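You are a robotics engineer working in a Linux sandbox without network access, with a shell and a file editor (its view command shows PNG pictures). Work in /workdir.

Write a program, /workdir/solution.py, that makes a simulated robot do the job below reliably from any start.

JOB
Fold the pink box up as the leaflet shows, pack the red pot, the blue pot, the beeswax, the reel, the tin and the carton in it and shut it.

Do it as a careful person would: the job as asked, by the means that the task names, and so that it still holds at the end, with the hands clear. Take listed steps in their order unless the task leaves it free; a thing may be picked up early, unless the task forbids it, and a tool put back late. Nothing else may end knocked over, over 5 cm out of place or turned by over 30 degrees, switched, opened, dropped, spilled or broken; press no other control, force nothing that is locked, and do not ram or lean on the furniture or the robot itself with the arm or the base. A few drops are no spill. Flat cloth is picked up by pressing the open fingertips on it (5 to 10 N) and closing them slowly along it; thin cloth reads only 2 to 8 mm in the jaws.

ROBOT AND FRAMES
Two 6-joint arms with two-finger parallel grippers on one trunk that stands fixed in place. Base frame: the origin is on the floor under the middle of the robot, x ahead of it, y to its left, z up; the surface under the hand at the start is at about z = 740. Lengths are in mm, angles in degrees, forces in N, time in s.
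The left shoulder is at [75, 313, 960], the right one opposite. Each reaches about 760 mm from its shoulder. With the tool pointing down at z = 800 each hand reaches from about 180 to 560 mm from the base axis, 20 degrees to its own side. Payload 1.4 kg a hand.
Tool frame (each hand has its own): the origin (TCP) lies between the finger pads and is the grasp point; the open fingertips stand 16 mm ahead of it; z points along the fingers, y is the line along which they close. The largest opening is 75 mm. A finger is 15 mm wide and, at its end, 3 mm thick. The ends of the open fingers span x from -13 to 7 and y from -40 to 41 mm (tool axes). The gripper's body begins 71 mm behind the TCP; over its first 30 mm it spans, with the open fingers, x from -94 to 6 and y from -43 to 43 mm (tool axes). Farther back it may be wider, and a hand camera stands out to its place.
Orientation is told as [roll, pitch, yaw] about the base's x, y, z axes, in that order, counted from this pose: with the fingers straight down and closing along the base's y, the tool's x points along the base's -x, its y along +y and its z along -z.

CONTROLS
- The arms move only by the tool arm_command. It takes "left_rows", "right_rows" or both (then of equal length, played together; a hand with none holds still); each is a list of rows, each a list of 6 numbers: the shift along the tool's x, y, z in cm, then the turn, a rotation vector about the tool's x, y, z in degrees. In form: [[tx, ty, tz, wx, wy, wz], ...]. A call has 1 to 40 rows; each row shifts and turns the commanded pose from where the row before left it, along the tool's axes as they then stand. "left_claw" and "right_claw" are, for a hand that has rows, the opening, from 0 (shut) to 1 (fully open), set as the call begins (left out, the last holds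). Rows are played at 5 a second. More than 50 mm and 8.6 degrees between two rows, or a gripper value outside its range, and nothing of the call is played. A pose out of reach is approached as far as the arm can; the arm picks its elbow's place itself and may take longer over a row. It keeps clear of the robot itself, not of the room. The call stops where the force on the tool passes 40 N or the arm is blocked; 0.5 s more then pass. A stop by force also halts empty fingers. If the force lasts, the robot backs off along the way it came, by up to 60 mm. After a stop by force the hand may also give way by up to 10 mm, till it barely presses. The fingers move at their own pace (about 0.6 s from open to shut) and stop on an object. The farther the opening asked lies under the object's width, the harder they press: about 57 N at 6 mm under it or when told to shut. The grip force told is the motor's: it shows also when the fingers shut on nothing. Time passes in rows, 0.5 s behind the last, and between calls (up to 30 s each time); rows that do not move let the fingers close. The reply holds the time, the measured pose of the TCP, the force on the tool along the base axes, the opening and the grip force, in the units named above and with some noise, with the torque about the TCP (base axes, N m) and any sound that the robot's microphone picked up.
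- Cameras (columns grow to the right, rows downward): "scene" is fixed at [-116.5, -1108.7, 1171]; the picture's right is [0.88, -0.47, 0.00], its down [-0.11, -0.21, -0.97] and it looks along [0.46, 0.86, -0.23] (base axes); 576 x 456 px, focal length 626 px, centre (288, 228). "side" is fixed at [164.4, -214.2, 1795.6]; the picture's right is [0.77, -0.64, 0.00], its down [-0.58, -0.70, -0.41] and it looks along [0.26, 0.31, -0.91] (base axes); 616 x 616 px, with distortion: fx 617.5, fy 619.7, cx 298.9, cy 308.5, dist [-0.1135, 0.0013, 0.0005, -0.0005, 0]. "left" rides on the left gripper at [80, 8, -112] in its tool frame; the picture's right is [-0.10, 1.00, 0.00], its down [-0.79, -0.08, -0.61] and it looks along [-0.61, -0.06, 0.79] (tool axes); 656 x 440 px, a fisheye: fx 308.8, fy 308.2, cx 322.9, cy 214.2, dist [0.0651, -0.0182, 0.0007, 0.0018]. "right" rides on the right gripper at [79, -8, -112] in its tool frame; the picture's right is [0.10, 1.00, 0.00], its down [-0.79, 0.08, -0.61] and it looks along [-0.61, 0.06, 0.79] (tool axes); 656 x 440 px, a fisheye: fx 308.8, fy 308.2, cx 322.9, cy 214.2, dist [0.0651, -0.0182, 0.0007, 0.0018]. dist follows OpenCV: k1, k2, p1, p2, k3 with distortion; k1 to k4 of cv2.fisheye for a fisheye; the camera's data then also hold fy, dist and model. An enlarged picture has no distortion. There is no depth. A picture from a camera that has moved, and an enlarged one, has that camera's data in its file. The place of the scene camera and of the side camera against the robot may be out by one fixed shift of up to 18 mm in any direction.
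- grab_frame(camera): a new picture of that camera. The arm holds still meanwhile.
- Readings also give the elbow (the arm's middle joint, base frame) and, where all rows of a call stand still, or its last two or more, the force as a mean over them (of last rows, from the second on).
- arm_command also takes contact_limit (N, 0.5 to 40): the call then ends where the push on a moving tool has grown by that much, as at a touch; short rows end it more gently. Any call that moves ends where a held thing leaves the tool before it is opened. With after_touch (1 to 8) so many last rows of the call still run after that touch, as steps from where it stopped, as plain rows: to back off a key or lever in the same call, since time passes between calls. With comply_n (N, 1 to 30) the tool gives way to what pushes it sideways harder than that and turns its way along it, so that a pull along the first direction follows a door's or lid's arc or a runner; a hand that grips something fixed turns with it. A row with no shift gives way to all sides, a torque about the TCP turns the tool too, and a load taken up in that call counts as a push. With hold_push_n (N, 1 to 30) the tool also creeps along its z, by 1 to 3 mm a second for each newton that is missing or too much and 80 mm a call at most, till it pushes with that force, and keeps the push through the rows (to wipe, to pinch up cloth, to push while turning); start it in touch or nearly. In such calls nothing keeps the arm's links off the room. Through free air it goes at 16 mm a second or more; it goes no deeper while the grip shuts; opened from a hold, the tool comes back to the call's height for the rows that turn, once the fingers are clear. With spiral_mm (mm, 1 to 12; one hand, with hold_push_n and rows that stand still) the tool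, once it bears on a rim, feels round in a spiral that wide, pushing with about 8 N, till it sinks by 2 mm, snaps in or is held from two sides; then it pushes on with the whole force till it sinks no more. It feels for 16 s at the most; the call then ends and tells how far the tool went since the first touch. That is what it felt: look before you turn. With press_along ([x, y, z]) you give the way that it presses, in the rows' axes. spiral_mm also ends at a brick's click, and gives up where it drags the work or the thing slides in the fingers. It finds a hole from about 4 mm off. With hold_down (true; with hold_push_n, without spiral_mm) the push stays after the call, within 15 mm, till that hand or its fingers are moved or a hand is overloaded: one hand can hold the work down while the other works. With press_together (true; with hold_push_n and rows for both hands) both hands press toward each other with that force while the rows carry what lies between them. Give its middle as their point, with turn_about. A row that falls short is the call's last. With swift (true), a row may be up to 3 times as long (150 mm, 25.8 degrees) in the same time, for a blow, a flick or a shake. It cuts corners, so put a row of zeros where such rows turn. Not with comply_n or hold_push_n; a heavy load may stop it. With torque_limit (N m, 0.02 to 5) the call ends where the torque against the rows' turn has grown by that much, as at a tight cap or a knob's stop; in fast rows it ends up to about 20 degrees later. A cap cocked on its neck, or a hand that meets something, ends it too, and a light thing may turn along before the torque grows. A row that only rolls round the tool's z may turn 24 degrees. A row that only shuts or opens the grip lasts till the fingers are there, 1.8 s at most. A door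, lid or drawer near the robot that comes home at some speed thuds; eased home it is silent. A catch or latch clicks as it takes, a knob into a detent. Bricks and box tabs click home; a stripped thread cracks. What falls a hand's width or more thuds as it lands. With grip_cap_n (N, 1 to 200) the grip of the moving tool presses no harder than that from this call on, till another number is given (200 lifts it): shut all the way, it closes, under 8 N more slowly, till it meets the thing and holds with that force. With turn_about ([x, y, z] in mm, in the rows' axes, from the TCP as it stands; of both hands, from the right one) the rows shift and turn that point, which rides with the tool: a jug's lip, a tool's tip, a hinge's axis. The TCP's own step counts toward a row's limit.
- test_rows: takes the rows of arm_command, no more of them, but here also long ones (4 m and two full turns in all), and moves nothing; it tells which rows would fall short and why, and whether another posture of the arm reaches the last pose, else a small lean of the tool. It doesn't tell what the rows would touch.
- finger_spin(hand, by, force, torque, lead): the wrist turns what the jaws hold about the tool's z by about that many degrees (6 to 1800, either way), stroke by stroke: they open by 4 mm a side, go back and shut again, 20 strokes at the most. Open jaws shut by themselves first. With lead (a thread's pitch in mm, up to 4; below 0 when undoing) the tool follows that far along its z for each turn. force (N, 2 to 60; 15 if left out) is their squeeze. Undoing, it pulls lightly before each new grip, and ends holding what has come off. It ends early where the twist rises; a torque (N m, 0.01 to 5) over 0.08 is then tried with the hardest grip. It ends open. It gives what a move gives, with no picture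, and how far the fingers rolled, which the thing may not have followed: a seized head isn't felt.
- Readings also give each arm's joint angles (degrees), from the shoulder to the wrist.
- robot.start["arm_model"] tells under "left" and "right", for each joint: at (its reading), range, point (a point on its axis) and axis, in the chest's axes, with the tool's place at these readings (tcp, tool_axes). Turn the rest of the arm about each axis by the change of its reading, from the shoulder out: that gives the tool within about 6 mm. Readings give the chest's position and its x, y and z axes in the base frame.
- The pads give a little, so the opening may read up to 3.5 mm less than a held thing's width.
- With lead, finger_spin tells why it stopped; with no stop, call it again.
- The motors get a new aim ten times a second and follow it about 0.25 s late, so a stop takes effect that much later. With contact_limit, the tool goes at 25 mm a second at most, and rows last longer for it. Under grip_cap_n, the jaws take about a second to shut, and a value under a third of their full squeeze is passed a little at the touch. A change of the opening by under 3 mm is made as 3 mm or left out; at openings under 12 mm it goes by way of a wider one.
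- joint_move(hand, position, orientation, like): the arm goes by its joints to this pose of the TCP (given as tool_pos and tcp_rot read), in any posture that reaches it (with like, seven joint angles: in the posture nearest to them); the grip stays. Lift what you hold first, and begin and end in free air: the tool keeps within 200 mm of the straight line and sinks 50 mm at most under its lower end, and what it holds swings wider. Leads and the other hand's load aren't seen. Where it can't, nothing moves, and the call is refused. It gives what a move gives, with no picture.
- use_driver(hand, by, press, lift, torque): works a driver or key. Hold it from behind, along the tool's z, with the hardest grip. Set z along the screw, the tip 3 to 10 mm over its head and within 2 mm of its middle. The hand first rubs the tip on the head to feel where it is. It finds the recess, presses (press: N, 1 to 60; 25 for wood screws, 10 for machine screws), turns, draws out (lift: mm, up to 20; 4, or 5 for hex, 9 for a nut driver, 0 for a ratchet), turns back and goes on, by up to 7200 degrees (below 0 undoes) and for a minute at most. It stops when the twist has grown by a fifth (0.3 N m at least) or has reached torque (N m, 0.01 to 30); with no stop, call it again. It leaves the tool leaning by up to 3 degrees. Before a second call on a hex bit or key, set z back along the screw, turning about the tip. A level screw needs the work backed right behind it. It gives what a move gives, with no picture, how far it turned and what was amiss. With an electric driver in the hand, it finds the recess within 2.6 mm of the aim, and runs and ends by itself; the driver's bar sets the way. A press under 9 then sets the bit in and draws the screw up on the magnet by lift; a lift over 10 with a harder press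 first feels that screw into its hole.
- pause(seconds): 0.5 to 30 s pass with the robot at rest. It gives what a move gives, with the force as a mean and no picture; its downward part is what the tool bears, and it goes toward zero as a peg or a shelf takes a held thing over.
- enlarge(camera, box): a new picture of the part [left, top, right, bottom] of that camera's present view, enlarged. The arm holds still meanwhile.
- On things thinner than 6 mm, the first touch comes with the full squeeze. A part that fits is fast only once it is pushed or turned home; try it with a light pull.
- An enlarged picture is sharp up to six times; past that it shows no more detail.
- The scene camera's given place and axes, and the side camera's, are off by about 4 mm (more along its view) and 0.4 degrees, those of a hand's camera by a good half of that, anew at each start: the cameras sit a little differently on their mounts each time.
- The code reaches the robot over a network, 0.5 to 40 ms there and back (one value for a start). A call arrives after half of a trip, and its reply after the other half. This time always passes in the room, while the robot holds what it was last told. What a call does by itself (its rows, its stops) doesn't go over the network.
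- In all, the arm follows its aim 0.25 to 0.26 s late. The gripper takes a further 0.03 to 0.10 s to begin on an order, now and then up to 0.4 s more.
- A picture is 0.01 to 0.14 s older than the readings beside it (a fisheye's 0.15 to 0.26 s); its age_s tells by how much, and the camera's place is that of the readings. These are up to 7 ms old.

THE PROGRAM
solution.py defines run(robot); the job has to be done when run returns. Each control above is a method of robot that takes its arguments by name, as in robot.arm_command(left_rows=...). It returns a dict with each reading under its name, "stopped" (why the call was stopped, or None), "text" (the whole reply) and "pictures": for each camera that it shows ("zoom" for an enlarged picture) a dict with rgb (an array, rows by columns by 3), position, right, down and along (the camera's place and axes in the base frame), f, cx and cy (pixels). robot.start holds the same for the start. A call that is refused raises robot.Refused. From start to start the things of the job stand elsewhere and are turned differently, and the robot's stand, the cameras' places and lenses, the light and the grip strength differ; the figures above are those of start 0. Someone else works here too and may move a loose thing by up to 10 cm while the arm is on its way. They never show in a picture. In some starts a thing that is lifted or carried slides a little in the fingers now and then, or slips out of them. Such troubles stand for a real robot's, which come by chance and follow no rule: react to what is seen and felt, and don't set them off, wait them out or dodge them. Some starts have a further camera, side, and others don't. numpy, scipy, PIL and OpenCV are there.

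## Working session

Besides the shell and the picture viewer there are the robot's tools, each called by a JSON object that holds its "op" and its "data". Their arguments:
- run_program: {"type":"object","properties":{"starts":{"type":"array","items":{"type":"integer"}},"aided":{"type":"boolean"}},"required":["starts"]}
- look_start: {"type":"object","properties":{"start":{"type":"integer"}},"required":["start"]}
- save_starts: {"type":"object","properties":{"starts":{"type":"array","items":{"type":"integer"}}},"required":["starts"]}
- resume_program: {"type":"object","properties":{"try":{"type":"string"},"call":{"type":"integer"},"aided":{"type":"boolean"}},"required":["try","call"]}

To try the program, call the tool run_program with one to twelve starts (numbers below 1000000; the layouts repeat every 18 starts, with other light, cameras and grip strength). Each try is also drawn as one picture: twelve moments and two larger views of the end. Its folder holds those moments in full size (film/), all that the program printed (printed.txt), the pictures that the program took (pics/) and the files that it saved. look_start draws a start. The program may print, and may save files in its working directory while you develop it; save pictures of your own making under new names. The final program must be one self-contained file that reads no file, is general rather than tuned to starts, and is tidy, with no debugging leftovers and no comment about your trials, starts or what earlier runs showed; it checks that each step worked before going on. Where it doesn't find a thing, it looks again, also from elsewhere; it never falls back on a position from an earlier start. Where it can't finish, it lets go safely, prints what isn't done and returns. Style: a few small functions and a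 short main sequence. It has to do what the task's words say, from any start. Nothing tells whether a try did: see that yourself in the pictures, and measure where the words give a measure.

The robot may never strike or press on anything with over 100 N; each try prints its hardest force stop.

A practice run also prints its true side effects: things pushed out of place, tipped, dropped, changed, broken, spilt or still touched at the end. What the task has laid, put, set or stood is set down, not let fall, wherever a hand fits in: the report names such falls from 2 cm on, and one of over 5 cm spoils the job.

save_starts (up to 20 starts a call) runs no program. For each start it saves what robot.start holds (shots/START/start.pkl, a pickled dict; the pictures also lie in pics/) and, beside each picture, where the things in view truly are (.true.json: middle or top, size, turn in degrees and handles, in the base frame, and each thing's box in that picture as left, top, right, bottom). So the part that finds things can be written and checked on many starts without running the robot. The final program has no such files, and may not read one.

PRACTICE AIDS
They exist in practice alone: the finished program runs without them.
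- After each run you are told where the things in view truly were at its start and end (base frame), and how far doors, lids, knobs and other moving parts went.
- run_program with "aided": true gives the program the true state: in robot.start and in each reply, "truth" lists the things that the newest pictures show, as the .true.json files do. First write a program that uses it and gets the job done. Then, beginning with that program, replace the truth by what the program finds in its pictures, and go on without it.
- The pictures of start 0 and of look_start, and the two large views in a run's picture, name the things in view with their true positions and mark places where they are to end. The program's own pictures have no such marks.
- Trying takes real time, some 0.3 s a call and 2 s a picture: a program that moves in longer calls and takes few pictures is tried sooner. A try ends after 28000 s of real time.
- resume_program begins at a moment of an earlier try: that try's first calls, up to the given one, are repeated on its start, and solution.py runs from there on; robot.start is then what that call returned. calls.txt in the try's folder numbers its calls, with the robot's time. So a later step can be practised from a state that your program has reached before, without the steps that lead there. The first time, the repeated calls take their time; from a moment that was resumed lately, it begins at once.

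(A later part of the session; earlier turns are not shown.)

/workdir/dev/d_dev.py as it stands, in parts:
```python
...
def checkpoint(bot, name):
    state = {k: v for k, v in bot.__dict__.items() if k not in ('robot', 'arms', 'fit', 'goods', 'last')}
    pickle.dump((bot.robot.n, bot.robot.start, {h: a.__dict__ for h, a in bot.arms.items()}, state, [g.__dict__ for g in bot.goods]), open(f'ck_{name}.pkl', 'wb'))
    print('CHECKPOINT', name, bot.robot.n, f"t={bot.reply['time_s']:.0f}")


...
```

{"op": "run_program", "data": {"starts": [1,2,16,8], "aided": true}}

```text
start 1: the program ran to its end; ended at 1437 s after 788 calls; force stops 0; side effects: none; picture: runs/079_start1/film.png
truly, at the start (base frame, mm): pink box middle [385.0, -34.0, 741.0], turned -15.0 degrees; red pot middle [639.0, 81.0, 751.0], turned -147.0 degrees; pink box inside top [386.0, -32.0, 743.0], turned -15.0 degrees; blue pot middle [632.0, -15.0, 751.0], turned 95.0 degrees; beeswax middle [605.0, -109.0, 749.0], turned 114.0 degrees; reel middle [597.0, 172.0, 750.0], turned -11.0 degrees; tin middle [530.0, -170.0, 749.0], turned 162.0 degrees; carton middle [640.0, -225.0, 750.0], turned 173.0 degrees; pink box left back ear middle [316.0, 94.0, 741.0], turned to 0.0 degrees (shut 90.0, open 0.0); pink box left lid wing middle [352.0, 192.0, 741.0], turned to 0.0 degrees (shut 90.0, open 0.0); pink box back wall middle [413.0, 68.0, 741.0], turned to -0.0 degrees (shut 90.0, open 0.0); pink box left side middle [288.0, -8.0, 741.0], turned to -0.0 degrees (shut 90.0, open 0.0); pink box lid middle [439.0, 165.0, 741.0], turned to 0.0 degrees (shut 90.0, open 0.0); pink box right back ear middle [510.0, 42.0, 741.0], turned to 0.0 degrees (shut 90.0, open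 0.0); pink box lid flap middle [464.0, 258.0, 741.0], turned to 0.0 degrees (shut 90.0, open 0.0); pink box right lid wing middle [527.0, 145.0, 741.0], turned to 0.0 degrees (shut 90.0, open 0.0)
truly, at the end (base frame, mm): pink box middle [389.0, -46.0, 741.0], turned -10.0 degrees; red pot middle [424.0, -6.0, 754.0], turned -163.0 degrees; pink box inside top [390.0, -44.0, 743.0], turned -10.0 degrees; blue pot middle [369.0, 2.0, 754.0], turned 148.0 degrees; beeswax middle [357.0, -46.0, 752.0], turned 170.0 degrees; reel middle [411.0, -64.0, 753.0], turned 73.0 degrees; tin middle [418.0, -107.0, 752.0], turned -132.0 degrees; carton middle [352.0, -87.0, 753.0], turned -5.0 degrees; pink box lid middle [391.0, -38.0, 798.0], turned to 86.4 degrees (shut 90.0, open 0.0); pink box left lid wing middle [322.0, -30.0, 781.0], turned to 97.6 degrees (shut 90.0, open 0.0); pink box lid flap middle [377.0, -114.0, 788.0], turned to 90.9 degrees (shut 90.0, open 0.0); pink box wall top middle [375.0, -123.0, 790.0], turned to 83.9 degrees (shut 90.0, open 0.0); pink box left side middle [314.0, -32.0, 766.0], turned to 89.6 degrees (shut 90.0, open 0.0); pink box left front ear middle [329.0, -114.0, 766.0], turned to 89.6 degrees (shut 90.0, open 0.0); pink box left back ear middle [355.0, 40.0, 766.0], turned to 89.9 degrees (shut 90.0, open 0.0); pink box inner wall middle [376.0, -119.0, 767.0], turned to 95.2 degrees (shut 90.0, open 0.0)
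truly, parts that move: pink box left back ear turns from 90 (shut) to 0 (open) degrees: 0 at the start, -76.7 to 172.1 on the way, 89.9 at the end; pink box left lid wing turns from 90 (shut) to 0 (open) degrees: 0 at the start, 0 to 172 on the way, 97.6 at the end; pink box back wall turns from 90 (shut) to 0 (open) degrees: -0 at the start, -1.2 to 90.6 on the way, 90.6 at the end; pink box left side turns from 90 (shut) to 0 (open) degrees: -0 at the start, -0 to 160.8 on the way, 89.6 at the end; pink box lid turns from 90 (shut) to 0 (open) degrees: 0 at the start, -0.4 to 88.4 on the way, 86.4 at the end; pink box right back ear turns from 90 (shut) to 0 (open) degrees: 0 at the start, -28.6 to 172.1 on the way, 90.8 at the end; pink box lid flap turns from 90 (shut) to 0 (open) degrees: 0 at the start, 0 to 133.8 on the way, 90.9 at the end; pink box right lid wing turns from 90 (shut) to 0 (open) degrees: 0 at the start, 0 to 172 on the way, 93.4 at the end

start 2: the program ran to its end; ended at 530 s after 245 calls; force stops 0; side effects: kit box front is still touched; picture: runs/079_start2/film.png
truly, at the start (base frame, mm): pink box middle [446.0, -51.0, 741.0], turned -13.0 degrees; red pot middle [702.0, 137.0, 751.0], turned 158.0 degrees; pink box inside top [446.0, -49.0, 743.0], turned -13.0 degrees; blue pot middle [625.0, -87.0, 751.0], turned 131.0 degrees; beeswax middle [581.0, -231.0, 749.0], turned 137.0 degrees; reel middle [727.0, -65.0, 750.0], turned 64.0 degrees; tin middle [650.0, -266.0, 749.0], turned -176.0 degrees; carton middle [575.0, -318.0, 750.0], turned 4.0 degrees; pink box inner wall middle [409.0, -207.0, 741.0], turned to 0.0 degrees (shut 90.0, open 0.0); pink box left front ear middle [323.0, -133.0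, 741.0], turned to -0.0 degrees (shut 90.0, open 0.0); pink box wall top middle [416.0, -181.0, 741.0], turned to -0.0 degrees (shut 90.0, open 0.0); pink box left back ear middle [372.0, 74.0, 741.0], turned to 0.0 degrees (shut 90.0, open 0.0); pink box left side middle [348.0, -28.0, 741.0], turned to -0.0 degrees (shut 90.0, open 0.0); pink box front wall middle [422.0, -154.0, 741.0], turned to -0.0 degrees (shut 90.0, open 0.0); pink box left lid wing middle [405.0, 174.0, 741.0], turned to 0.0 degrees (shut 90.0, open 0.0); pink box back wall middle [470.0, 52.0, 741.0], turned to -0.0 degrees (shut 90.0, open 0.0)
truly, at the end (base frame, mm): pink box middle [391.0, -40.0, 742.0], turned -2.0 degrees; red pot middle [702.0, 137.0, 751.0], turned 158.0 degrees; pink box inside top [391.0, -39.0, 743.0], turned -2.0 degrees; blue pot middle [625.0, -87.0, 751.0], turned 131.0 degrees; beeswax middle [581.0, -231.0, 749.0], turned 137.0 degrees; reel middle [727.0, -65.0, 750.0], turned 64.0 degrees; tin middle [650.0, -266.0, 749.0], turned -176.0 degrees; carton middle [575.0, -318.0, 750.0], turned 4.0 degrees; pink box wall top middle [386.0, -173.0, 741.0], turned to 0.8 degrees (shut 90.0, open 0.0); pink box front wall middle [387.0, -146.0, 741.0], turned to 0.2 degrees (shut 90.0, open 0.0); pink box inner wall middle [385.0, -200.0, 742.0], turned to -0.0 degrees (shut 90.0, open 0.0); pink box right back ear middle [480.0, 61.0, 766.0], turned to -12.1 degrees (shut 90.0, open 0.0); pink box left front ear middle [340.0, -116.0, 767.0], turned to 91.3 degrees (shut 90.0, open 0.0); pink box right front ear middle [439.0, -120.0, 769.0], turned to 91.2 degrees (shut 90.0, open 0.0); pink box back wall middle [395.0, 65.0, 742.0], turned to -0.5 degrees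 (shut 90.0, open 0.0); pink box right lid wing middle [490.0, 165.0, 742.0], turned to 0.2 degrees (shut 90.0, open 0.0)
truly, parts that move: pink box inner wall turns from 90 (shut) to 0 (open) degrees: 0 at the start, 0 to 0 on the way, -0 at the end; pink box left front ear turns from 90 (shut) to 0 (open) degrees: -0 at the start, -76.3 to 172.1 on the way, 91.3 at the end; pink box wall top turns from 90 (shut) to 0 (open) degrees: -0 at the start, -0 to 0.8 on the way, 0.8 at the end; pink box left back ear turns from 90 (shut) to 0 (open) degrees: 0 at the start, -76.2 to 172.1 on the way, 91.6 at the end; pink box left side turns from 90 (shut) to 0 (open) degrees: -0 at the start, -0 to 160.7 on the way, 87.8 at the end; pink box front wall turns from 90 (shut) to 0 (open) degrees: -0 at the start, -0.1 to 0.8 on the way, 0.2 at the end; pink box left lid wing turns from 90 (shut) to 0 (open) degrees: 0 at the start, 0 to 0.2 on the way, 0.1 at the end; pink box back wall turns from 90 (shut) to 0 (open) degrees: -0 at the start, -1.2 to 0.6 on the way, -0.5 at the end

start 16: the program ran to its end; ended at 908 s after 466 calls; force stops 0; side effects: none; picture: runs/079_start16/film.png
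truly, at the start (base frame, mm): pink box middle [462.0, -127.0, 741.0], turned -166.0 degrees; red pot middle [476.0, 275.0, 751.0], turned -64.0 degrees; pink box inside top [462.0, -129.0, 743.0], turned -166.0 degrees; blue pot middle [627.0, -89.0, 751.0], turned -79.0 degrees; beeswax middle [689.0, -218.0, 749.0], turned 65.0 degrees; reel middle [616.0, 245.0, 750.0], turned 15.0 degrees; tin middle [667.0, 145.0, 749.0], turned -60.0 degrees; carton middle [596.0, 100.0, 750.0], turned 91.0 degrees; purple t-shirt middle [447.0, 669.0, 765.0], its own corners (two of the hem, then the upper outer ends) [[380.0, 667.0, 742.0], [446.0, 644.0, 767.0], [424.0, 749.0, 741.0], [426.0, 591.0, 741.0]], the middle of its top edge [517.0, 741.0, 741.0], 20% lying open; teal peg bar middle [436.0, -528.0, 753.0], turned -87.0 degrees; pink box right lid wing middle [425.0, -353.0, 741.0], turned to 0.0 degrees (shut 90.0, open 0.0); pink box right back ear middle [390.0, -254.0, 741.0], turned to 0.0 degrees (shut 90.0, open 0.0); pink peg bar middle [486.0, -532.0, 753.0], turned 88.0 degrees; pink box lid flap middle [536.0, -420.0, 741.0], turned to 0.0 degrees (shut 90.0, open 0.0); pink box lid middle [512.0, -327.0, 741.0], turned to -0.0 degrees (shut 90.0, open 0.0); pink peg bar middle [536.0, -528.0, 753.0], turned -89.0 degrees
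truly, at the end (base frame, mm): pink box middle [395.0, 29.0, 742.0], turned -178.0 degrees; red pot middle [535.0, 225.0, 751.0], turned -70.0 degrees; pink box inside top [395.0, 27.0, 743.0], turned -178.0 degrees; blue pot middle [399.0, 174.0, 751.0], turned -44.0 degrees; beeswax middle [421.0, 247.0, 756.0], turned 119.0 degrees; reel middle [616.0, 245.0, 750.0], turned 15.0 degrees; tin middle [474.0, 176.0, 749.0], turned -63.0 degrees; carton middle [596.0, 100.0, 750.0], turned 91.0 degrees; pink box wall top middle [391.0, 108.0, 790.0], turned to 81.5 degrees (shut 90.0, open 0.0); pink box front wall middle [391.0, 111.0, 766.0], turned to 89.5 degrees (shut 90.0, open 0.0); pink box inner wall middle [392.0, 104.0, 767.0], turned to 97.5 degrees (shut 90.0, open 0.0); pink box left front ear middle [439.0, 109.0, 766.0], turned to 89.6 degrees (shut 90.0, open 0.0); pink box right front ear middle [344.0, 106.0, 765.0], turned to 89.6 degrees (shut 90.0, open 0.0); pink box left side middle [471.0, 32.0, 766.0], turned to 88.8 degrees (shut 90.0, open 0.0); pink box right side middle [318.0, 26.0, 766.0], turned to 90.2 degrees (shut 90.0, open 0.0); pink box left back ear middle [448.0, -46.0, 766.0], turned to 91.5 degrees (shut 90.0, open 0.0)
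truly, parts that move: pink box right lid wing turns from 90 (shut) to 0 (open) degrees: 0 at the start, 0 to 172 on the way, 95.4 at the end; pink box right back ear turns from 90 (shut) to 0 (open) degrees: 0 at the start, -75.9 to 172.1 on the way, 91.3 at the end; pink box lid flap turns from 90 (shut) to 0 (open) degrees: 0 at the start, 0 to 97.8 on the way, 48.1 at the end; pink box lid turns from 90 (shut) to 0 (open) degrees: -0 at the start, -0.4 to 5.6 on the way, 0 at the end; pink box right front ear turns from 90 (shut) to 0 (open) degrees: -0 at the start, -75.9 to 172.1 on the way, 89.6 at the end; pink box inner wall turns from 90 (shut) to 0 (open) degrees: 0 at the start, 0 to 107.6 on the way, 97.5 at the end; pink box right side turns from 90 (shut) to 0 (open) degrees: 0 at the start, 0 to 160.7 on the way, 90.2 at the end; pink box wall top turns from 90 (shut) to 0 (open) degrees: 0 at the start, 0 to 98.1 on the way, 81.5 at the end

start 8: the program ran to its end; ended at 922 s after 474 calls; force stops 1, the hardest at 40 N; side effects: none; picture: runs/079_start8/film.png
truly, at the start (base frame, mm): pink box middle [324.0, 175.0, 741.0], turned 8.0 degrees; red pot middle [560.0, 324.0, 751.0], turned 172.0 degrees; pink box inside top [324.0, 177.0, 743.0], turned 8.0 degrees; blue pot middle [518.0, -55.0, 751.0], turned -170.0 degrees; beeswax middle [541.0, -195.0, 749.0], turned 87.0 degrees; reel middle [422.0, -47.0, 750.0], turned 11.0 degrees; tin middle [593.0, 135.0, 749.0], turned 139.0 degrees; carton middle [611.0, -126.0, 750.0], turned 103.0 degrees; pink box lid flap middle [283.0, 475.0, 741.0], turned to 0.0 degrees (shut 90.0, open 0.0); pink box lid middle [296.0, 380.0, 741.0], turned to 0.0 degrees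 (shut 90.0, open 0.0); pink box left lid wing middle [206.0, 371.0, 741.0], turned to 0.0 degrees (shut 90.0, open 0.0); teal peg bar middle [386.0, -528.0, 753.0], turned -87.0 degrees; pink box right lid wing middle [385.0, 395.0, 741.0], turned to 0.0 degrees (shut 90.0, open 0.0); pink peg bar middle [436.0, -532.0, 753.0], turned 88.0 degrees; purple t-shirt middle [397.0, 669.0, 765.0], its own corners (two of the hem, then the upper outer ends) [[330.0, 667.0, 742.0], [396.0, 644.0, 767.0], [374.0, 749.0, 741.0], [376.0, 591.0, 741.0]], the middle of its top edge [467.0, 741.0, 741.0], 20% lying open; pink box back wall middle [309.0, 280.0, 741.0], turned to -0.0 degrees (shut 90.0, open 0.0)
truly, at the end (base frame, mm): pink box middle [368.0, -27.0, 742.0], turned -9.0 degrees; red pot middle [376.0, -166.0, 751.0], turned 115.0 degrees; pink box inside top [368.0, -25.0, 743.0], turned -9.0 degrees; blue pot middle [511.0, -313.0, 751.0], turned 161.0 degrees; beeswax middle [555.0, -65.0, 749.0], turned 116.0 degrees; reel middle [461.0, -373.0, 750.0], turned -33.0 degrees; tin middle [301.0, -185.0, 749.0], turned 94.0 degrees; carton middle [611.0, -126.0, 750.0], turned 103.0 degrees; pink box wall top middle [356.0, -104.0, 790.0], turned to 87.7 degrees (shut 90.0, open 0.0); pink box left front ear middle [309.0, -97.0, 766.0], turned to 89.6 degrees (shut 90.0, open 0.0); pink box front wall middle [355.0, -107.0, 766.0], turned to 89.4 degrees (shut 90.0, open 0.0); pink box inner wall middle [356.0, -100.0, 766.0], turned to 91.4 degrees (shut 90.0, open 0.0); pink box right front ear middle [403.0, -111.0, 766.0], turned to 89.6 degrees (shut 90.0, open 0.0); pink box left side middle [292.0, -15.0, 766.0], turned to 89.5 degrees (shut 90.0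, open 0.0); pink box right side middle [444.0, -38.0, 766.0], turned to 89.1 degrees (shut 90.0, open 0.0); pink box left back ear middle [330.0, 58.0, 766.0], turned to 91.2 degrees (shut 90.0, open 0.0)
truly, parts that move: pink box lid flap turns from 90 (shut) to 0 (open) degrees: 0 at the start, 0 to 98.9 on the way, 48.4 at the end; pink box lid turns from 90 (shut) to 0 (open) degrees: 0 at the start, -0.4 to 2.4 on the way, 0.1 at the end; pink box left lid wing turns from 90 (shut) to 0 (open) degrees: 0 at the start, 0 to 172 on the way, 95.3 at the end; pink box right lid wing turns from 90 (shut) to 0 (open) degrees: 0 at the start, 0 to 172 on the way, 95 at the end; pink box back wall turns from 90 (shut) to 0 (open) degrees: -0 at the start, -0.9 to 0.3 on the way, -0.1 at the end; pink box inner wall turns from 90 (shut) to 0 (open) degrees: 0 at the start, 0 to 109.7 on the way, 91.4 at the end; pink box wall top turns from 90 (shut) to 0 (open) degrees: -0 at the start, -2.5 to 96.9 on the way, 87.7 at the end; pink box front wall turns from 90 (shut) to 0 (open) degrees: -0 at the start, -0.3 to 90.7 on the way, 89.4 at the end
```

```bash
cd /workdir; for d in runs/079* runs/08[0-2]*; do echo == $d; grep -E "CHECKPOINT|FAILED|Error" $d/log.txt | cut -c1-150 | sed 's/CHECKPOINT //' | tr '\n' ';'; echo; tail -3 $d/printed.txt; done
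```

```text
== runs/079_start1
found 20 t=30;cleared 31 t=52;laid 107 t=171;sides 198 t=345;fears 241 t=456;bears 283 t=562;raised 319 t=634;raised 343 t=678;tray 370 t=733;wings 468 t=894;edges 507 t=974;gathered 550 t=1066;open 563 t=1103;packed 635 t=1231;done 788 t=1437;
== runs/079_start16
found 20 t=30;cleared 31 t=53;laid 81 t=133;sides 172 t=306;fears 215 t=417;bears 257 t=524;raised 284 t=576;tray 311 t=630;wings 383 t=748;edges 409 t=800;gathered 464 t=906;FAILED it found no way there; nothing moved;
== runs/079_start2
found 20 t=29;cleared 20 t=29;laid 67 t=109;sides 135 t=240;fears 178 t=349;FAILED the ears do not stay turned in;
== runs/079_start8
found 20 t=31;cleared 51 t=89;laid 107 t=174;sides 192 t=337;fears 235 t=446;bears 277 t=553;raised 316 t=626;tray 342 t=687;wings 426 t=827;edges 452 t=879;gathered 472 t=920;FAILED it found no way there; nothing moved;
== runs/08[0-2]*
grep: runs/08[0-2]*/log.txt: No such file or directory
tail: cannot open 'runs/08[0-2]*/printed.txt' for reading: No such file or directory
```

```bash
cd /workdir; echo ==16; sed -n '/CHECKPOINT edges/,$p' runs/079_start16/log.txt | cut -c1-170; echo ==8;  sed -n '/CHECKPOINT edges/,$p' runs/079_start8/log.txt | cut -c1-170; echo ==2; sed -n '/CHECKPOINT fears/,$p' runs/079_start2/log.txt | cut -c1-170
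```

```text
==16
CHECKPOINT edges 409 t=800
   blue pot 0.87 [613. -86.] 0.0 was [612.5 -85. ] (array([612.7, -88.1, 751. ]), -79.0, 0)
took blue pot right -159 32 r (-227,123,6) d(1,-1,0) e(-3,-3,1) F(-4,-1,-1) o36 | [395, 29, 742, -178] 
down True r (-8,-147,7) d(3,2,1) e(-0,-8,-1) F(-1,-1,-4) o36 | [395, 29, 742, -178] 
   beeswax 0.91 [ 683.  -214.5] 0.0 was [ 675. -215.] (array([ 674.8, -217. ,  749. ]), 65.0, 0)
   beeswax 0.31 [ 646. -223.] 0.0 was [ 683.  -214.5] (array([ 674.8, -217. ,  749. ]), 65.0, 0)
   beeswax 0.84 [ 674.5 -217. ] 0.0 was [ 683.  -214.5] (array([ 674.8, -217. ,  749. ]), 65.0, 0)
took beeswax right -172 39 r (-286,259,6) d(-1,1,0) e(2,-1,2) F(-4,-0,-1) o1 | [395, 29, 742, -178] flap=48.1
down False r (-286,259,6) d(-1,1,0) e(2,-1,2) F(-4,-0,-1) o1 | [395, 29, 742, -178] 
   beeswax 0.75 [ 736.5 -173. ] 0.0 was [ 674.5 -217. ] (array([ 735.8, -174. ,  749. ]), 68.0, 0)
   tin 0.77 [655.  143.5] 0.0 was [650.  147.5] (array([652.6, 145.9, 749. ]), -60.0, 0)
took tin left 165 32 l (-279,-103,5) d(1,-1,0) e(-0,-3,2) F(-2,1,-1) o34 | [395, 29, 742, -178] 
down True l (-81,-143,5) d(3,-1,-1) e(-2,-6,-0) F(1,0,-2) o34 | [395, 29, 742, -178] 
   beeswax 0.86 [ 738.5 -169.5] 0.0 was [ 736.5 -173. ] (array([ 735.8, -174. ,  749. ]), 68.0, 0)
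drawn r (-278,226,62) d(1,2,-2) e(-3,-1,-2) F(2,-0,1) o0 | [395, 29, 742, -178] 
   beeswax 0.75 [ 701.86 -179.71] 0.0 was [ 689.36 -178.71] (array([ 706.8, -178. ,  756. ]), 102.0, 96)
   beeswax 0.77 [ 720.36 -176.21] 0.0 was [ 701.86 -179.71] (array([ 706.8, -178. ,  756. ]), 102.0, 96)
   beeswax 0.71 [ 702.86 -178.71] 0.0 was [ 720.36 -176.21] (array([ 706.8, -178. ,  756. ]), 102.0, 96)
   beeswax 0.75 [ 700.36 -178.21] 0.0 was [ 702.86 -178.71] (array([ 706.8, -178. ,  756. ]), 102.0, 96)
took beeswax right -169 46 r (-313,218,7) d(0,-1,0) e(-1,-0,3) F(-3,-1,-1) o36 | [395, 29, 742, -178] 
down True r (-26,-217,8) d(1,2,2) e(-1,0,-2) F(2,1,-1) o36 | [395, 29, 742, -178] 
CHECKPOINT gathered 464 t=906
   stop:  [('left hand out of reach, approached as far as the arm can', 'row 7 (row 7: the arm would meet the other arm; short by 16.0 mm and 0.0 degrees)')]
FAILED it found no way there; nothing moved
==8
CHECKPOINT edges 452 t=879
   red pot 0.93 [569.5 320.5] 0.0 was [567.5 320. ] (array([567.5, 321.2, 751. ]), 172.0, 0)
took red pot left -178 25 l (146,372,4) d(2,-0,-0) e(-4,-1,0) F(3,0,-1) o36 | [368, -27, 742, -9] flap=48.4
down True l (30,-144,5) d(-2,0,0) e(0,3,-2) F(0,-0,-1) o36 | [368, -27, 742, -9] 
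   tin 0.78 [609.5 130.5] 0.0 was [600. 130.] (array([600. , 132.1, 749. ]), 139.0, 0)
took tin left 163 25 l (212,189,5) d(1,-0,0) e(0,0,-1) F(2,-0,-1) o34 | [368, -27, 742, -9] 
down True l (-38,-177,5) d(-2,1,0) e(2,3,1) F(0,-1,-4) o34 | [368, -27, 742, -9] 
CHECKPOINT gathered 472 t=920
   stop:  [('right hand out of reach, approached as far as the arm can', 'row 9 (row 9: the arm would meet the other arm; short by 24.0 mm and 1.0 degrees)')]
FAILED it found no way there; nothing moved
==2
CHECKPOINT fears 178 t=349
hold r (-5,-113,1) d(-5,-1,-2) e(-3,7,1) F(-2,2,-24) o0 | [392, -42, 742, -2] fear+=91.3 fear-=91.5 side+=85.2 side-=86.7
   look 45 t=361 wrong=0.011 (395,-39,-3) (392,-42,742,-2,0) side+=84.9/85 side-=86.6/87 bear+=-15.9/-16 bear-=-39.8/-39
pinched bear+ -16 -16 -2 l (89,116,30) d(-1,-2,-1) e(0,-1,-0) F(2,-1,-1) o2 | [392, -41, 742, -2] 
pinched bear- -40 -40 60 l (-107,114,28) d(-2,4,-3) e(5,1,-4) F(1,-1,-1) o2 | [392, -41, 742, -2] 
   look 46 t=396 wrong=0.011 (396,-37,-2) (392,-41,742,-2,0) side+=84.7/85 side-=86.0/87 bear+=-14.1/-14 bear-=19.1/19
pinched bear+ -14 -14 -1 l (88,117,30) d(-1,-2,-1) e(0,-0,0) F(-0,-0,-1) o2 | [392, -41, 742, -2] bear+=-13.7
pinched bear- 19 19 145 l (-65,117,30) d(-0,-1,-2) e(2,0,-3) F(-0,0,-1) o2 | [392, -41, 742, -2] bear-=19.3
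   look 47 t=433 wrong=0.011 (394,-39,-3) (392,-41,742,-2,0) side+=84.7/85 side-=85.4/86 bear+=-12.7/-13 bear-=73.1/73
pinched bear+ -13 -13 0 l (86,118,27) d(-2,-1,-4) e(3,-0,0) F(4,-2,-1) o2 | [391, -41, 742, -2] 
led l (-78,48,29) d(-4,-3,-2) e(-3,5,-2) F(1,-2,-1) o56 | [391, -41, 742, -2] bear-=140.4
squeezed l (-75,48,30) d(-2,-4,-1) e(-2,7,8) F(3,-2,-1) o7 | [391, -41, 742, -2] bear-=172.1 side-=90.5
   look 48 t=466 wrong=0.012 (395,-37,-2) (391,-41,742,-2,0) side+=84.0/85 side-=87.6/88 bear+=-12.6/-13 bear-=92.3/92
pinched bear+ -13 -13 1 l (87,116,29) d(-2,-3,-2) e(2,-2,-1) F(1,-1,-1) o2 | [391, -41, 741, -2] 
   look 49 t=490 wrong=0.010 (393,-39,-2) (391,-41,742,-2,0) side+=83.6/85 side-=87.6/88 bear+=-12.3/-12 bear-=92.4/92
pinched bear+ -12 -12 1 l (89,116,32) d(-0,-3,1) e(1,-2,-4) F(-1,-1,-2) o2 | [391, -41, 742, -2] 
   look 50 t=514 wrong=0.011 (394,-38,-2) (391,-40,742,-2,0) side+=83.2/85 side-=87.6/88 bear+=-12.0/-12 bear-=92.5/92
pinched bear+ -12 -12 1 l (89,116,29) d(1,-3,-2) e(1,-1,-3) F(-2,0,-3) o2 | [391, -40, 741, -2] 
FAILED the ears do not stay turned in
```

```bash
cd /workdir; sed -n '/CHECKPOINT packed/,$p' runs/079_start1/log.txt | cut -c1-200 | head -64 | sed 's/ e([^)]*)//g'
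```

```text
CHECKPOINT packed 635 t=1231
gripped r (-0,-80,24) d(-0,-1,-3) F(1,1,-7) o9 | [380, -40, 741, -8] 
upright l (-1,58,119) d(-1,2,2) F(2,-4,0) o0 r (-0,-80,24) d(-0,-1,-3) F(1,1,-9) o9 | [380, -40, 741, -8] 
clamp l (-3,81,73) d(-3,-0,-0) F(0,-1,-2) o75 r (1,-87,28) d(1,-2,-2) F(2,1,-1) o0 | [379, -42, 741, -8] back=90.6 lid=21.5
clamp l (-4,76,68) d(-4,3,1) F(0,-3,-2) o75 r (1,-87,29) d(1,-2,-1) F(2,2,-0) o0 | [379, -42, 741, -8] lid=26.0
clamp l (-3,64,67) d(-3,2,0) F(2,-3,1) o75 r (1,-87,29) d(1,-2,-1) F(0,2,-1) o0 | [379, -42, 741, -8] lid=43.0
clamp l (-2,50,68) d(-2,-4,4) F(1,-3,0) o75 r (2,-85,29) d(2,0,-1) F(2,3,0) o0 | [380, -40, 741, -8] lid=54.4
clamp l (-2,47,64) d(-2,-4,4) F(3,-3,-2) o75 r (1,-85,29) d(2,1,-1) F(2,4,-0) o0 | [380, -40, 741, -8] lid=62.2
  steer 2 l (-2,46,60) d(-2,0,1) F(1,-2,-2) o75 r (-3,-93,28) d(-3,-2,-2) F(-2,-1,2) o0 | [380, -40, 741, -8] lid=66.1
  steer 2 l (-2,46,60) d(-2,-0,-0) F(2,-1,-2) o75 r (1,-87,107) d(1,0,1) F(1,0,-1) o0 | [380, -41, 741, -8] 
  steer 2 l (-1,45,58) d(-1,-1,-1) F(-0,-2,-1) o75 r (-1,-85,93) d(-1,-1,-0) F(0,1,-2) o0 | [380, -41, 741, -8] flap=51.3 lid=69.4
  steer 2 l (-1,47,57) d(-1,-0,-2) F(3,-1,0) o75 r (-1,-81,84) d(-1,-1,-1) F(0,2,-1) o0 | [380, -41, 741, -8] flap=60.4 lid=72.6
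  steer 0 l (-1,47,57) d(-1,1,-1) F(0,-3,1) o75 r (-1,-77,80) d(-1,-1,1) F(-1,3,-2) o0 | [380, -41, 741, -8] back=86.1 flap=70.5 lid=76.6
  steer 2 l (-0,47,56) d(-0,3,-2) F(3,-4,2) o75 r (-1,-72,74) d(-1,-0,0) F(0,4,-2) o0 | [381, -38, 741, -8] bear+=89.2 bear-=89.3 flap=80.8 lid=79.0
  steer 2 l (0,47,57) d(0,6,0) F(2,-8,-1) o75 r (-1,-72,67) d(-1,-3,-1) F(-1,9,-4) o0 | [382, -35, 741, -8] flap=83.8
  steer 2 l (1,42,58) d(1,4,3) F(1,-13,-5) o75 r (1,-74,63) d(1,-5,-0) F(-0,15,-9) o0 | [382, -33, 741, -9] back=90.5 flap=90.3 lid=73.9
  steer 2 l (-2,29,58) d(-2,-10,4) F(5,-6,-5) o75 r (-0,-63,54) d(-0,7,-1) F(-2,2,1) o0 | [378, -49, 741, -8] flap=133.8 inner=95.2 top=83.9
  steer 2 l (5,43,52) d(5,-9,0) F(2,-1,-3) o75 r (-4,-72,48) d(-4,0,1) F(-1,0,1) o0 | [381, -56, 741, -10] back=86.5 flap=109.3 lid=83.7
  steer 2 l (3,57,49) d(3,5,-1) F(1,-1,-5) o75 r (3,-84,64) d(3,-2,4) F(1,1,-1) o0 | [382, -45, 741, -10] flap=90.0 lid=88.4
left l (3,57,49) d(3,5,-1) F(1,-1,-4) o75 r (2,-151,116) d(2,-1,1) F(1,-0,2) o0 | [382, -45, 741, -10] 
   look 96 t=1303 wrong=0.107 (382,-48,-10) (382,-45,741,-10,0) lid=83.9/88 flap=61.6/90
clamp l (-4,49,57) d(-4,-2,-3) F(1,-3,1) o75 r (2,-82,32) d(2,3,2) F(1,4,0) o0 | [382, -43, 742, -10] back=90.1 flap=93.9 lid=85.1
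  steer 2 l (-0,47,59) d(-1,1,-1) F(2,-1,0) o75 r (1,-91,31) d(1,0,1) F(1,0,0) o0 | [383, -47, 741, -10] back=85.2 flap=75.4 lid=73.4
  steer 2 l (0,46,60) d(0,-0,-0) F(0,-2,-0) o75 r (-3,-86,96) d(-3,-1,-4) F(-2,-0,1) o0 | [383, -48, 741, -10] 
  steer 1 l (0,45,60) d(-0,-1,1) F(1,-1,-0) o75 r (1,-83,94) d(1,1,1) F(0,0,-1) o0 | [383, -48, 741, -10] 
  steer 2 l (-0,43,59) d(-0,-3,1) F(3,-1,-0) o75 r (1,-79,85) d(1,1,-0) F(-1,0,-2) o0 | [382, -52, 741, -10] flap=81.4
  steer 2 l (-0,47,59) d(-0,-2,1) F(1,-0,0) o75 r (-1,-75,80) d(-1,1,1) F(-0,1,-2) o0 | [382, -51, 741, -10] flap=88.0
  steer 2 l (-1,47,59) d(-1,1,1) F(4,-2,-1) o75 r (-1,-68,74) d(-1,2,1) F(2,2,-0) o0 | [383, -47, 741, -10] flap=100.8
  steer 2 l (0,45,58) d(0,1,2) F(2,-3,-2) o75 r (1,-65,69) d(1,2,1) F(0,3,-2) o0 | [384, -46, 741, -10] flap=111.4
  steer 0 l (1,44,57) d(0,1,1) F(5,-4,-2) o75 r (1,-66,63) d(1,1,1) F(-0,2,0) o0 | [384, -46, 741, -10] flap=113.3 lid=79.2
  steer 0 l (1,43,55) d(1,1,1) F(4,-4,-3) o75 r (1,-67,55) d(1,1,0) F(-1,1,-1) o0 | [384, -46, 741, -10] lid=82.0
  steer 0 l (1,43,53) d(1,1,1) F(3,-3,-1) o75 r (1,-69,48) d(2,1,1) F(-1,1,-1) o0 | [384, -46, 741, -10] flap=111.1 lid=84.4
  steer 2 l (1,47,50) d(1,6,0) F(2,-2,-3) o75 r (0,-85,59) d(0,-3,-1) F(0,0,0) o0 | [384, -46, 741, -10] flap=90.2 lid=88.2
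left l (1,47,50) d(1,6,0) F(1,-2,-3) o75 r (-0,-151,116) d(-0,-1,1) F(0,-1,1) o0 | [384, -46, 741, -10] 
   look 97 t=1343 wrong=0.129 (380,-48,-11) (384,-46,741,-10,0) lid=83.8/88 flap=64.9/90
clamp l (-3,49,57) d(-3,-2,-3) F(2,-3,0) o75 r (1,-83,31) d(1,3,1) F(2,3,1) o0 | [385, -44, 742, -10] back=90.3 flap=94.5 lid=84.1
  steer 1 l (-1,47,59) d(-1,1,-1) F(1,-1,0) o75 r (1,-91,30) d(1,-0,-0) F(1,-1,-1) o0 | [386, -47, 741, -11] back=85.3 flap=75.3 lid=73.5
  steer 2 l (-0,47,59) d(-0,1,-1) F(1,-1,0) o75 r (-1,-86,97) d(-1,-1,-3) F(-0,1,0) o0 | [386, -47, 741, -11] 
  steer 1 l (-1,44,59) d(-1,-1,0) F(1,-2,-0) o75 r (1,-84,93) d(1,0,0) F(2,1,-1) o0 | [386, -48, 741, -11] 
  steer 2 l (-1,43,60) d(-1,-3,1) F(3,-0,-2) o75 r (0,-79,86) d(1,1,1) F(-1,0,-1) o0 | [385, -52, 741, -11] flap=78.6
  steer 2 l (0,47,58) d(0,-2,0) F(2,-2,-0) o75 r (0,-75,78) d(0,0,-1) F(-1,-1,-1) o0 | [385, -50, 741, -11] flap=88.3 lid=75.5
  steer 0 l (0,47,59) d(0,-0,1) F(4,-2,-0) o75 r (-1,-67,74) d(-1,0,1) F(0,3,-1) o0 | [386, -48, 741, -11] flap=102.7
  steer 2 l (1,45,58) d(1,0,2) F(3,-3,-2) o75 r (0,-63,69) d(0,2,1) F(2,2,-0) o0 | [386, -47, 741, -10] flap=116.6
  steer 2 l (1,44,57) d(1,0,1) F(3,-3,-1) o75 r (0,-63,63) d(0,2,1) F(-1,1,-1) o0 | [387, -47, 741, -10] lid=79.0
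  steer 0 l (1,43,55) d(1,0,1) F(6,-4,-3) o75 r (1,-65,55) d(1,1,1) F(-0,0,-0) o0 | [387, -47, 741, -10] flap=116.0 lid=81.8
  steer 1 l (2,42,53) d(1,-0,1) F(2,-2,-1) o75 r (1,-68,46) d(1,0,-1) F(-0,1,-0) o0 | [387, -47, 741, -10] flap=112.6 lid=85.0
  steer 2 l (1,47,50) d(1,5,0) F(-1,-0,-3) o75 r (-1,-86,59) d(-1,-4,-1) F(-2,1,1) o0 | [386, -48, 741, -10] flap=90.0 lid=88.3
left l (1,47,50) d(1,5,-0) F(2,-2,-3) o75 r (-0,-150,115) d(-0,-0,-0) F(-0,-1,1) o0 | [386, -48, 741, -10] 
   look 98 t=1382 wrong=0.078 (390,-47,-11) (386,-48,741,-10,0) lid=83.5/88 flap=56.3/90
clamp l (-4,49,58) d(-4,-2,-2) F(1,-3,2) o75 r (1,-83,30) d(1,3,0) F(1,2,0) o0 | [388, -42, 742, -10] back=90.5 flap=94.5 lid=84.3
  steer 1 l (-0,47,59) d(-0,1,-1) F(2,-2,-0) o75 r (0,-91,29) d(0,0,-1) F(-0,-1,0) o0 | [389, -46, 741, -11] back=85.1 flap=75.3 lid=73.4
  steer 1 l (0,46,60) d(0,0,-0) F(2,-2,1) o75 r (-1,-86,99) d(-1,-1,-1) F(-0,1,-0) o0 | [389, -46, 741, -11] 
  steer 0 l (-0,45,60) d(-0,-1,1) F(5,-2,-0) o75 r (-1,-84,92) d(-0,-1,-1) F(-1,0,-1) o0 | [389, -47, 741, -11] 
  steer 2 l (-0,43,60) d(-0,-3,1) F(1,-1,-1) o75 r (-1,-80,84) d(-1,1,-1) F(0,1,-0) o0 | [389, -49, 741, -11] flap=79.0
  steer 2 l (-0,45,58) d(-0,-3,-0) F(-1,0,-0) o75 r (-1,-75,77) d(-1,1,-2) F(1,1,-1) o0 | [389, -49, 741, -11] flap=90.9 lid=75.9
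  steer 1 l (-0,46,59) d(-0,-1,1) F(3,-2,-1) o75 r (-1,-69,74) d(-1,1,1) F(3,2,-1) o0 | [389, -47, 741, -11] flap=99.7
  steer 1 l (0,45,58) d(0,-0,2) F(3,-2,0) o75 r (-1,-66,69) d(-1,1,1) F(2,2,-0) o0 | [389, -46, 741, -11] flap=110.4 lid=77.3
  steer 2 l (1,44,57) d(1,0,2) F(2,-3,-1) o75 r (-0,-65,64) d(-0,2,1) F(1,2,-2) o0 | [390, -45, 741, -11] flap=112.1
  steer 0 l (0,43,55) d(0,0,1) F(3,-3,-2) o75 r (0,-67,56) d(0,1,1) F(0,1,-1) o0 | [390, -45, 741, -11] lid=81.5
  steer 2 l (0,42,53) d(0,0,1) F(4,-2,-2) o75 r (1,-69,47) d(1,1,0) F(-1,1,-2) o0 | [390, -45, 741, -10] flap=109.5 lid=84.6
  steer 2 l (1,47,50) d(1,5,0) F(2,-2,-4) o75 r (-1,-86,58) d(-1,-4,-2) F(1,-0,1) o0 | [390, -45, 741, -10] flap=90.0 lid=88.3
left l (1,47,50) d(1,6,0) F(3,-3,-4) o75 r (-1,-151,115) d(-1,-1,-0) F(2,0,2) o0 | [390, -45, 741, -10] 
   look 99 t=1422 wrong=0.067 (390,-47,-11) (390,-45,741,-10,0) lid=86.0/88 flap=109.0/90
push 7 l (0,47,52) d(0,1,7) F(3,-5,-9) o75 | [390, -45, 741, -10] back=90.5 lid=84.9
```

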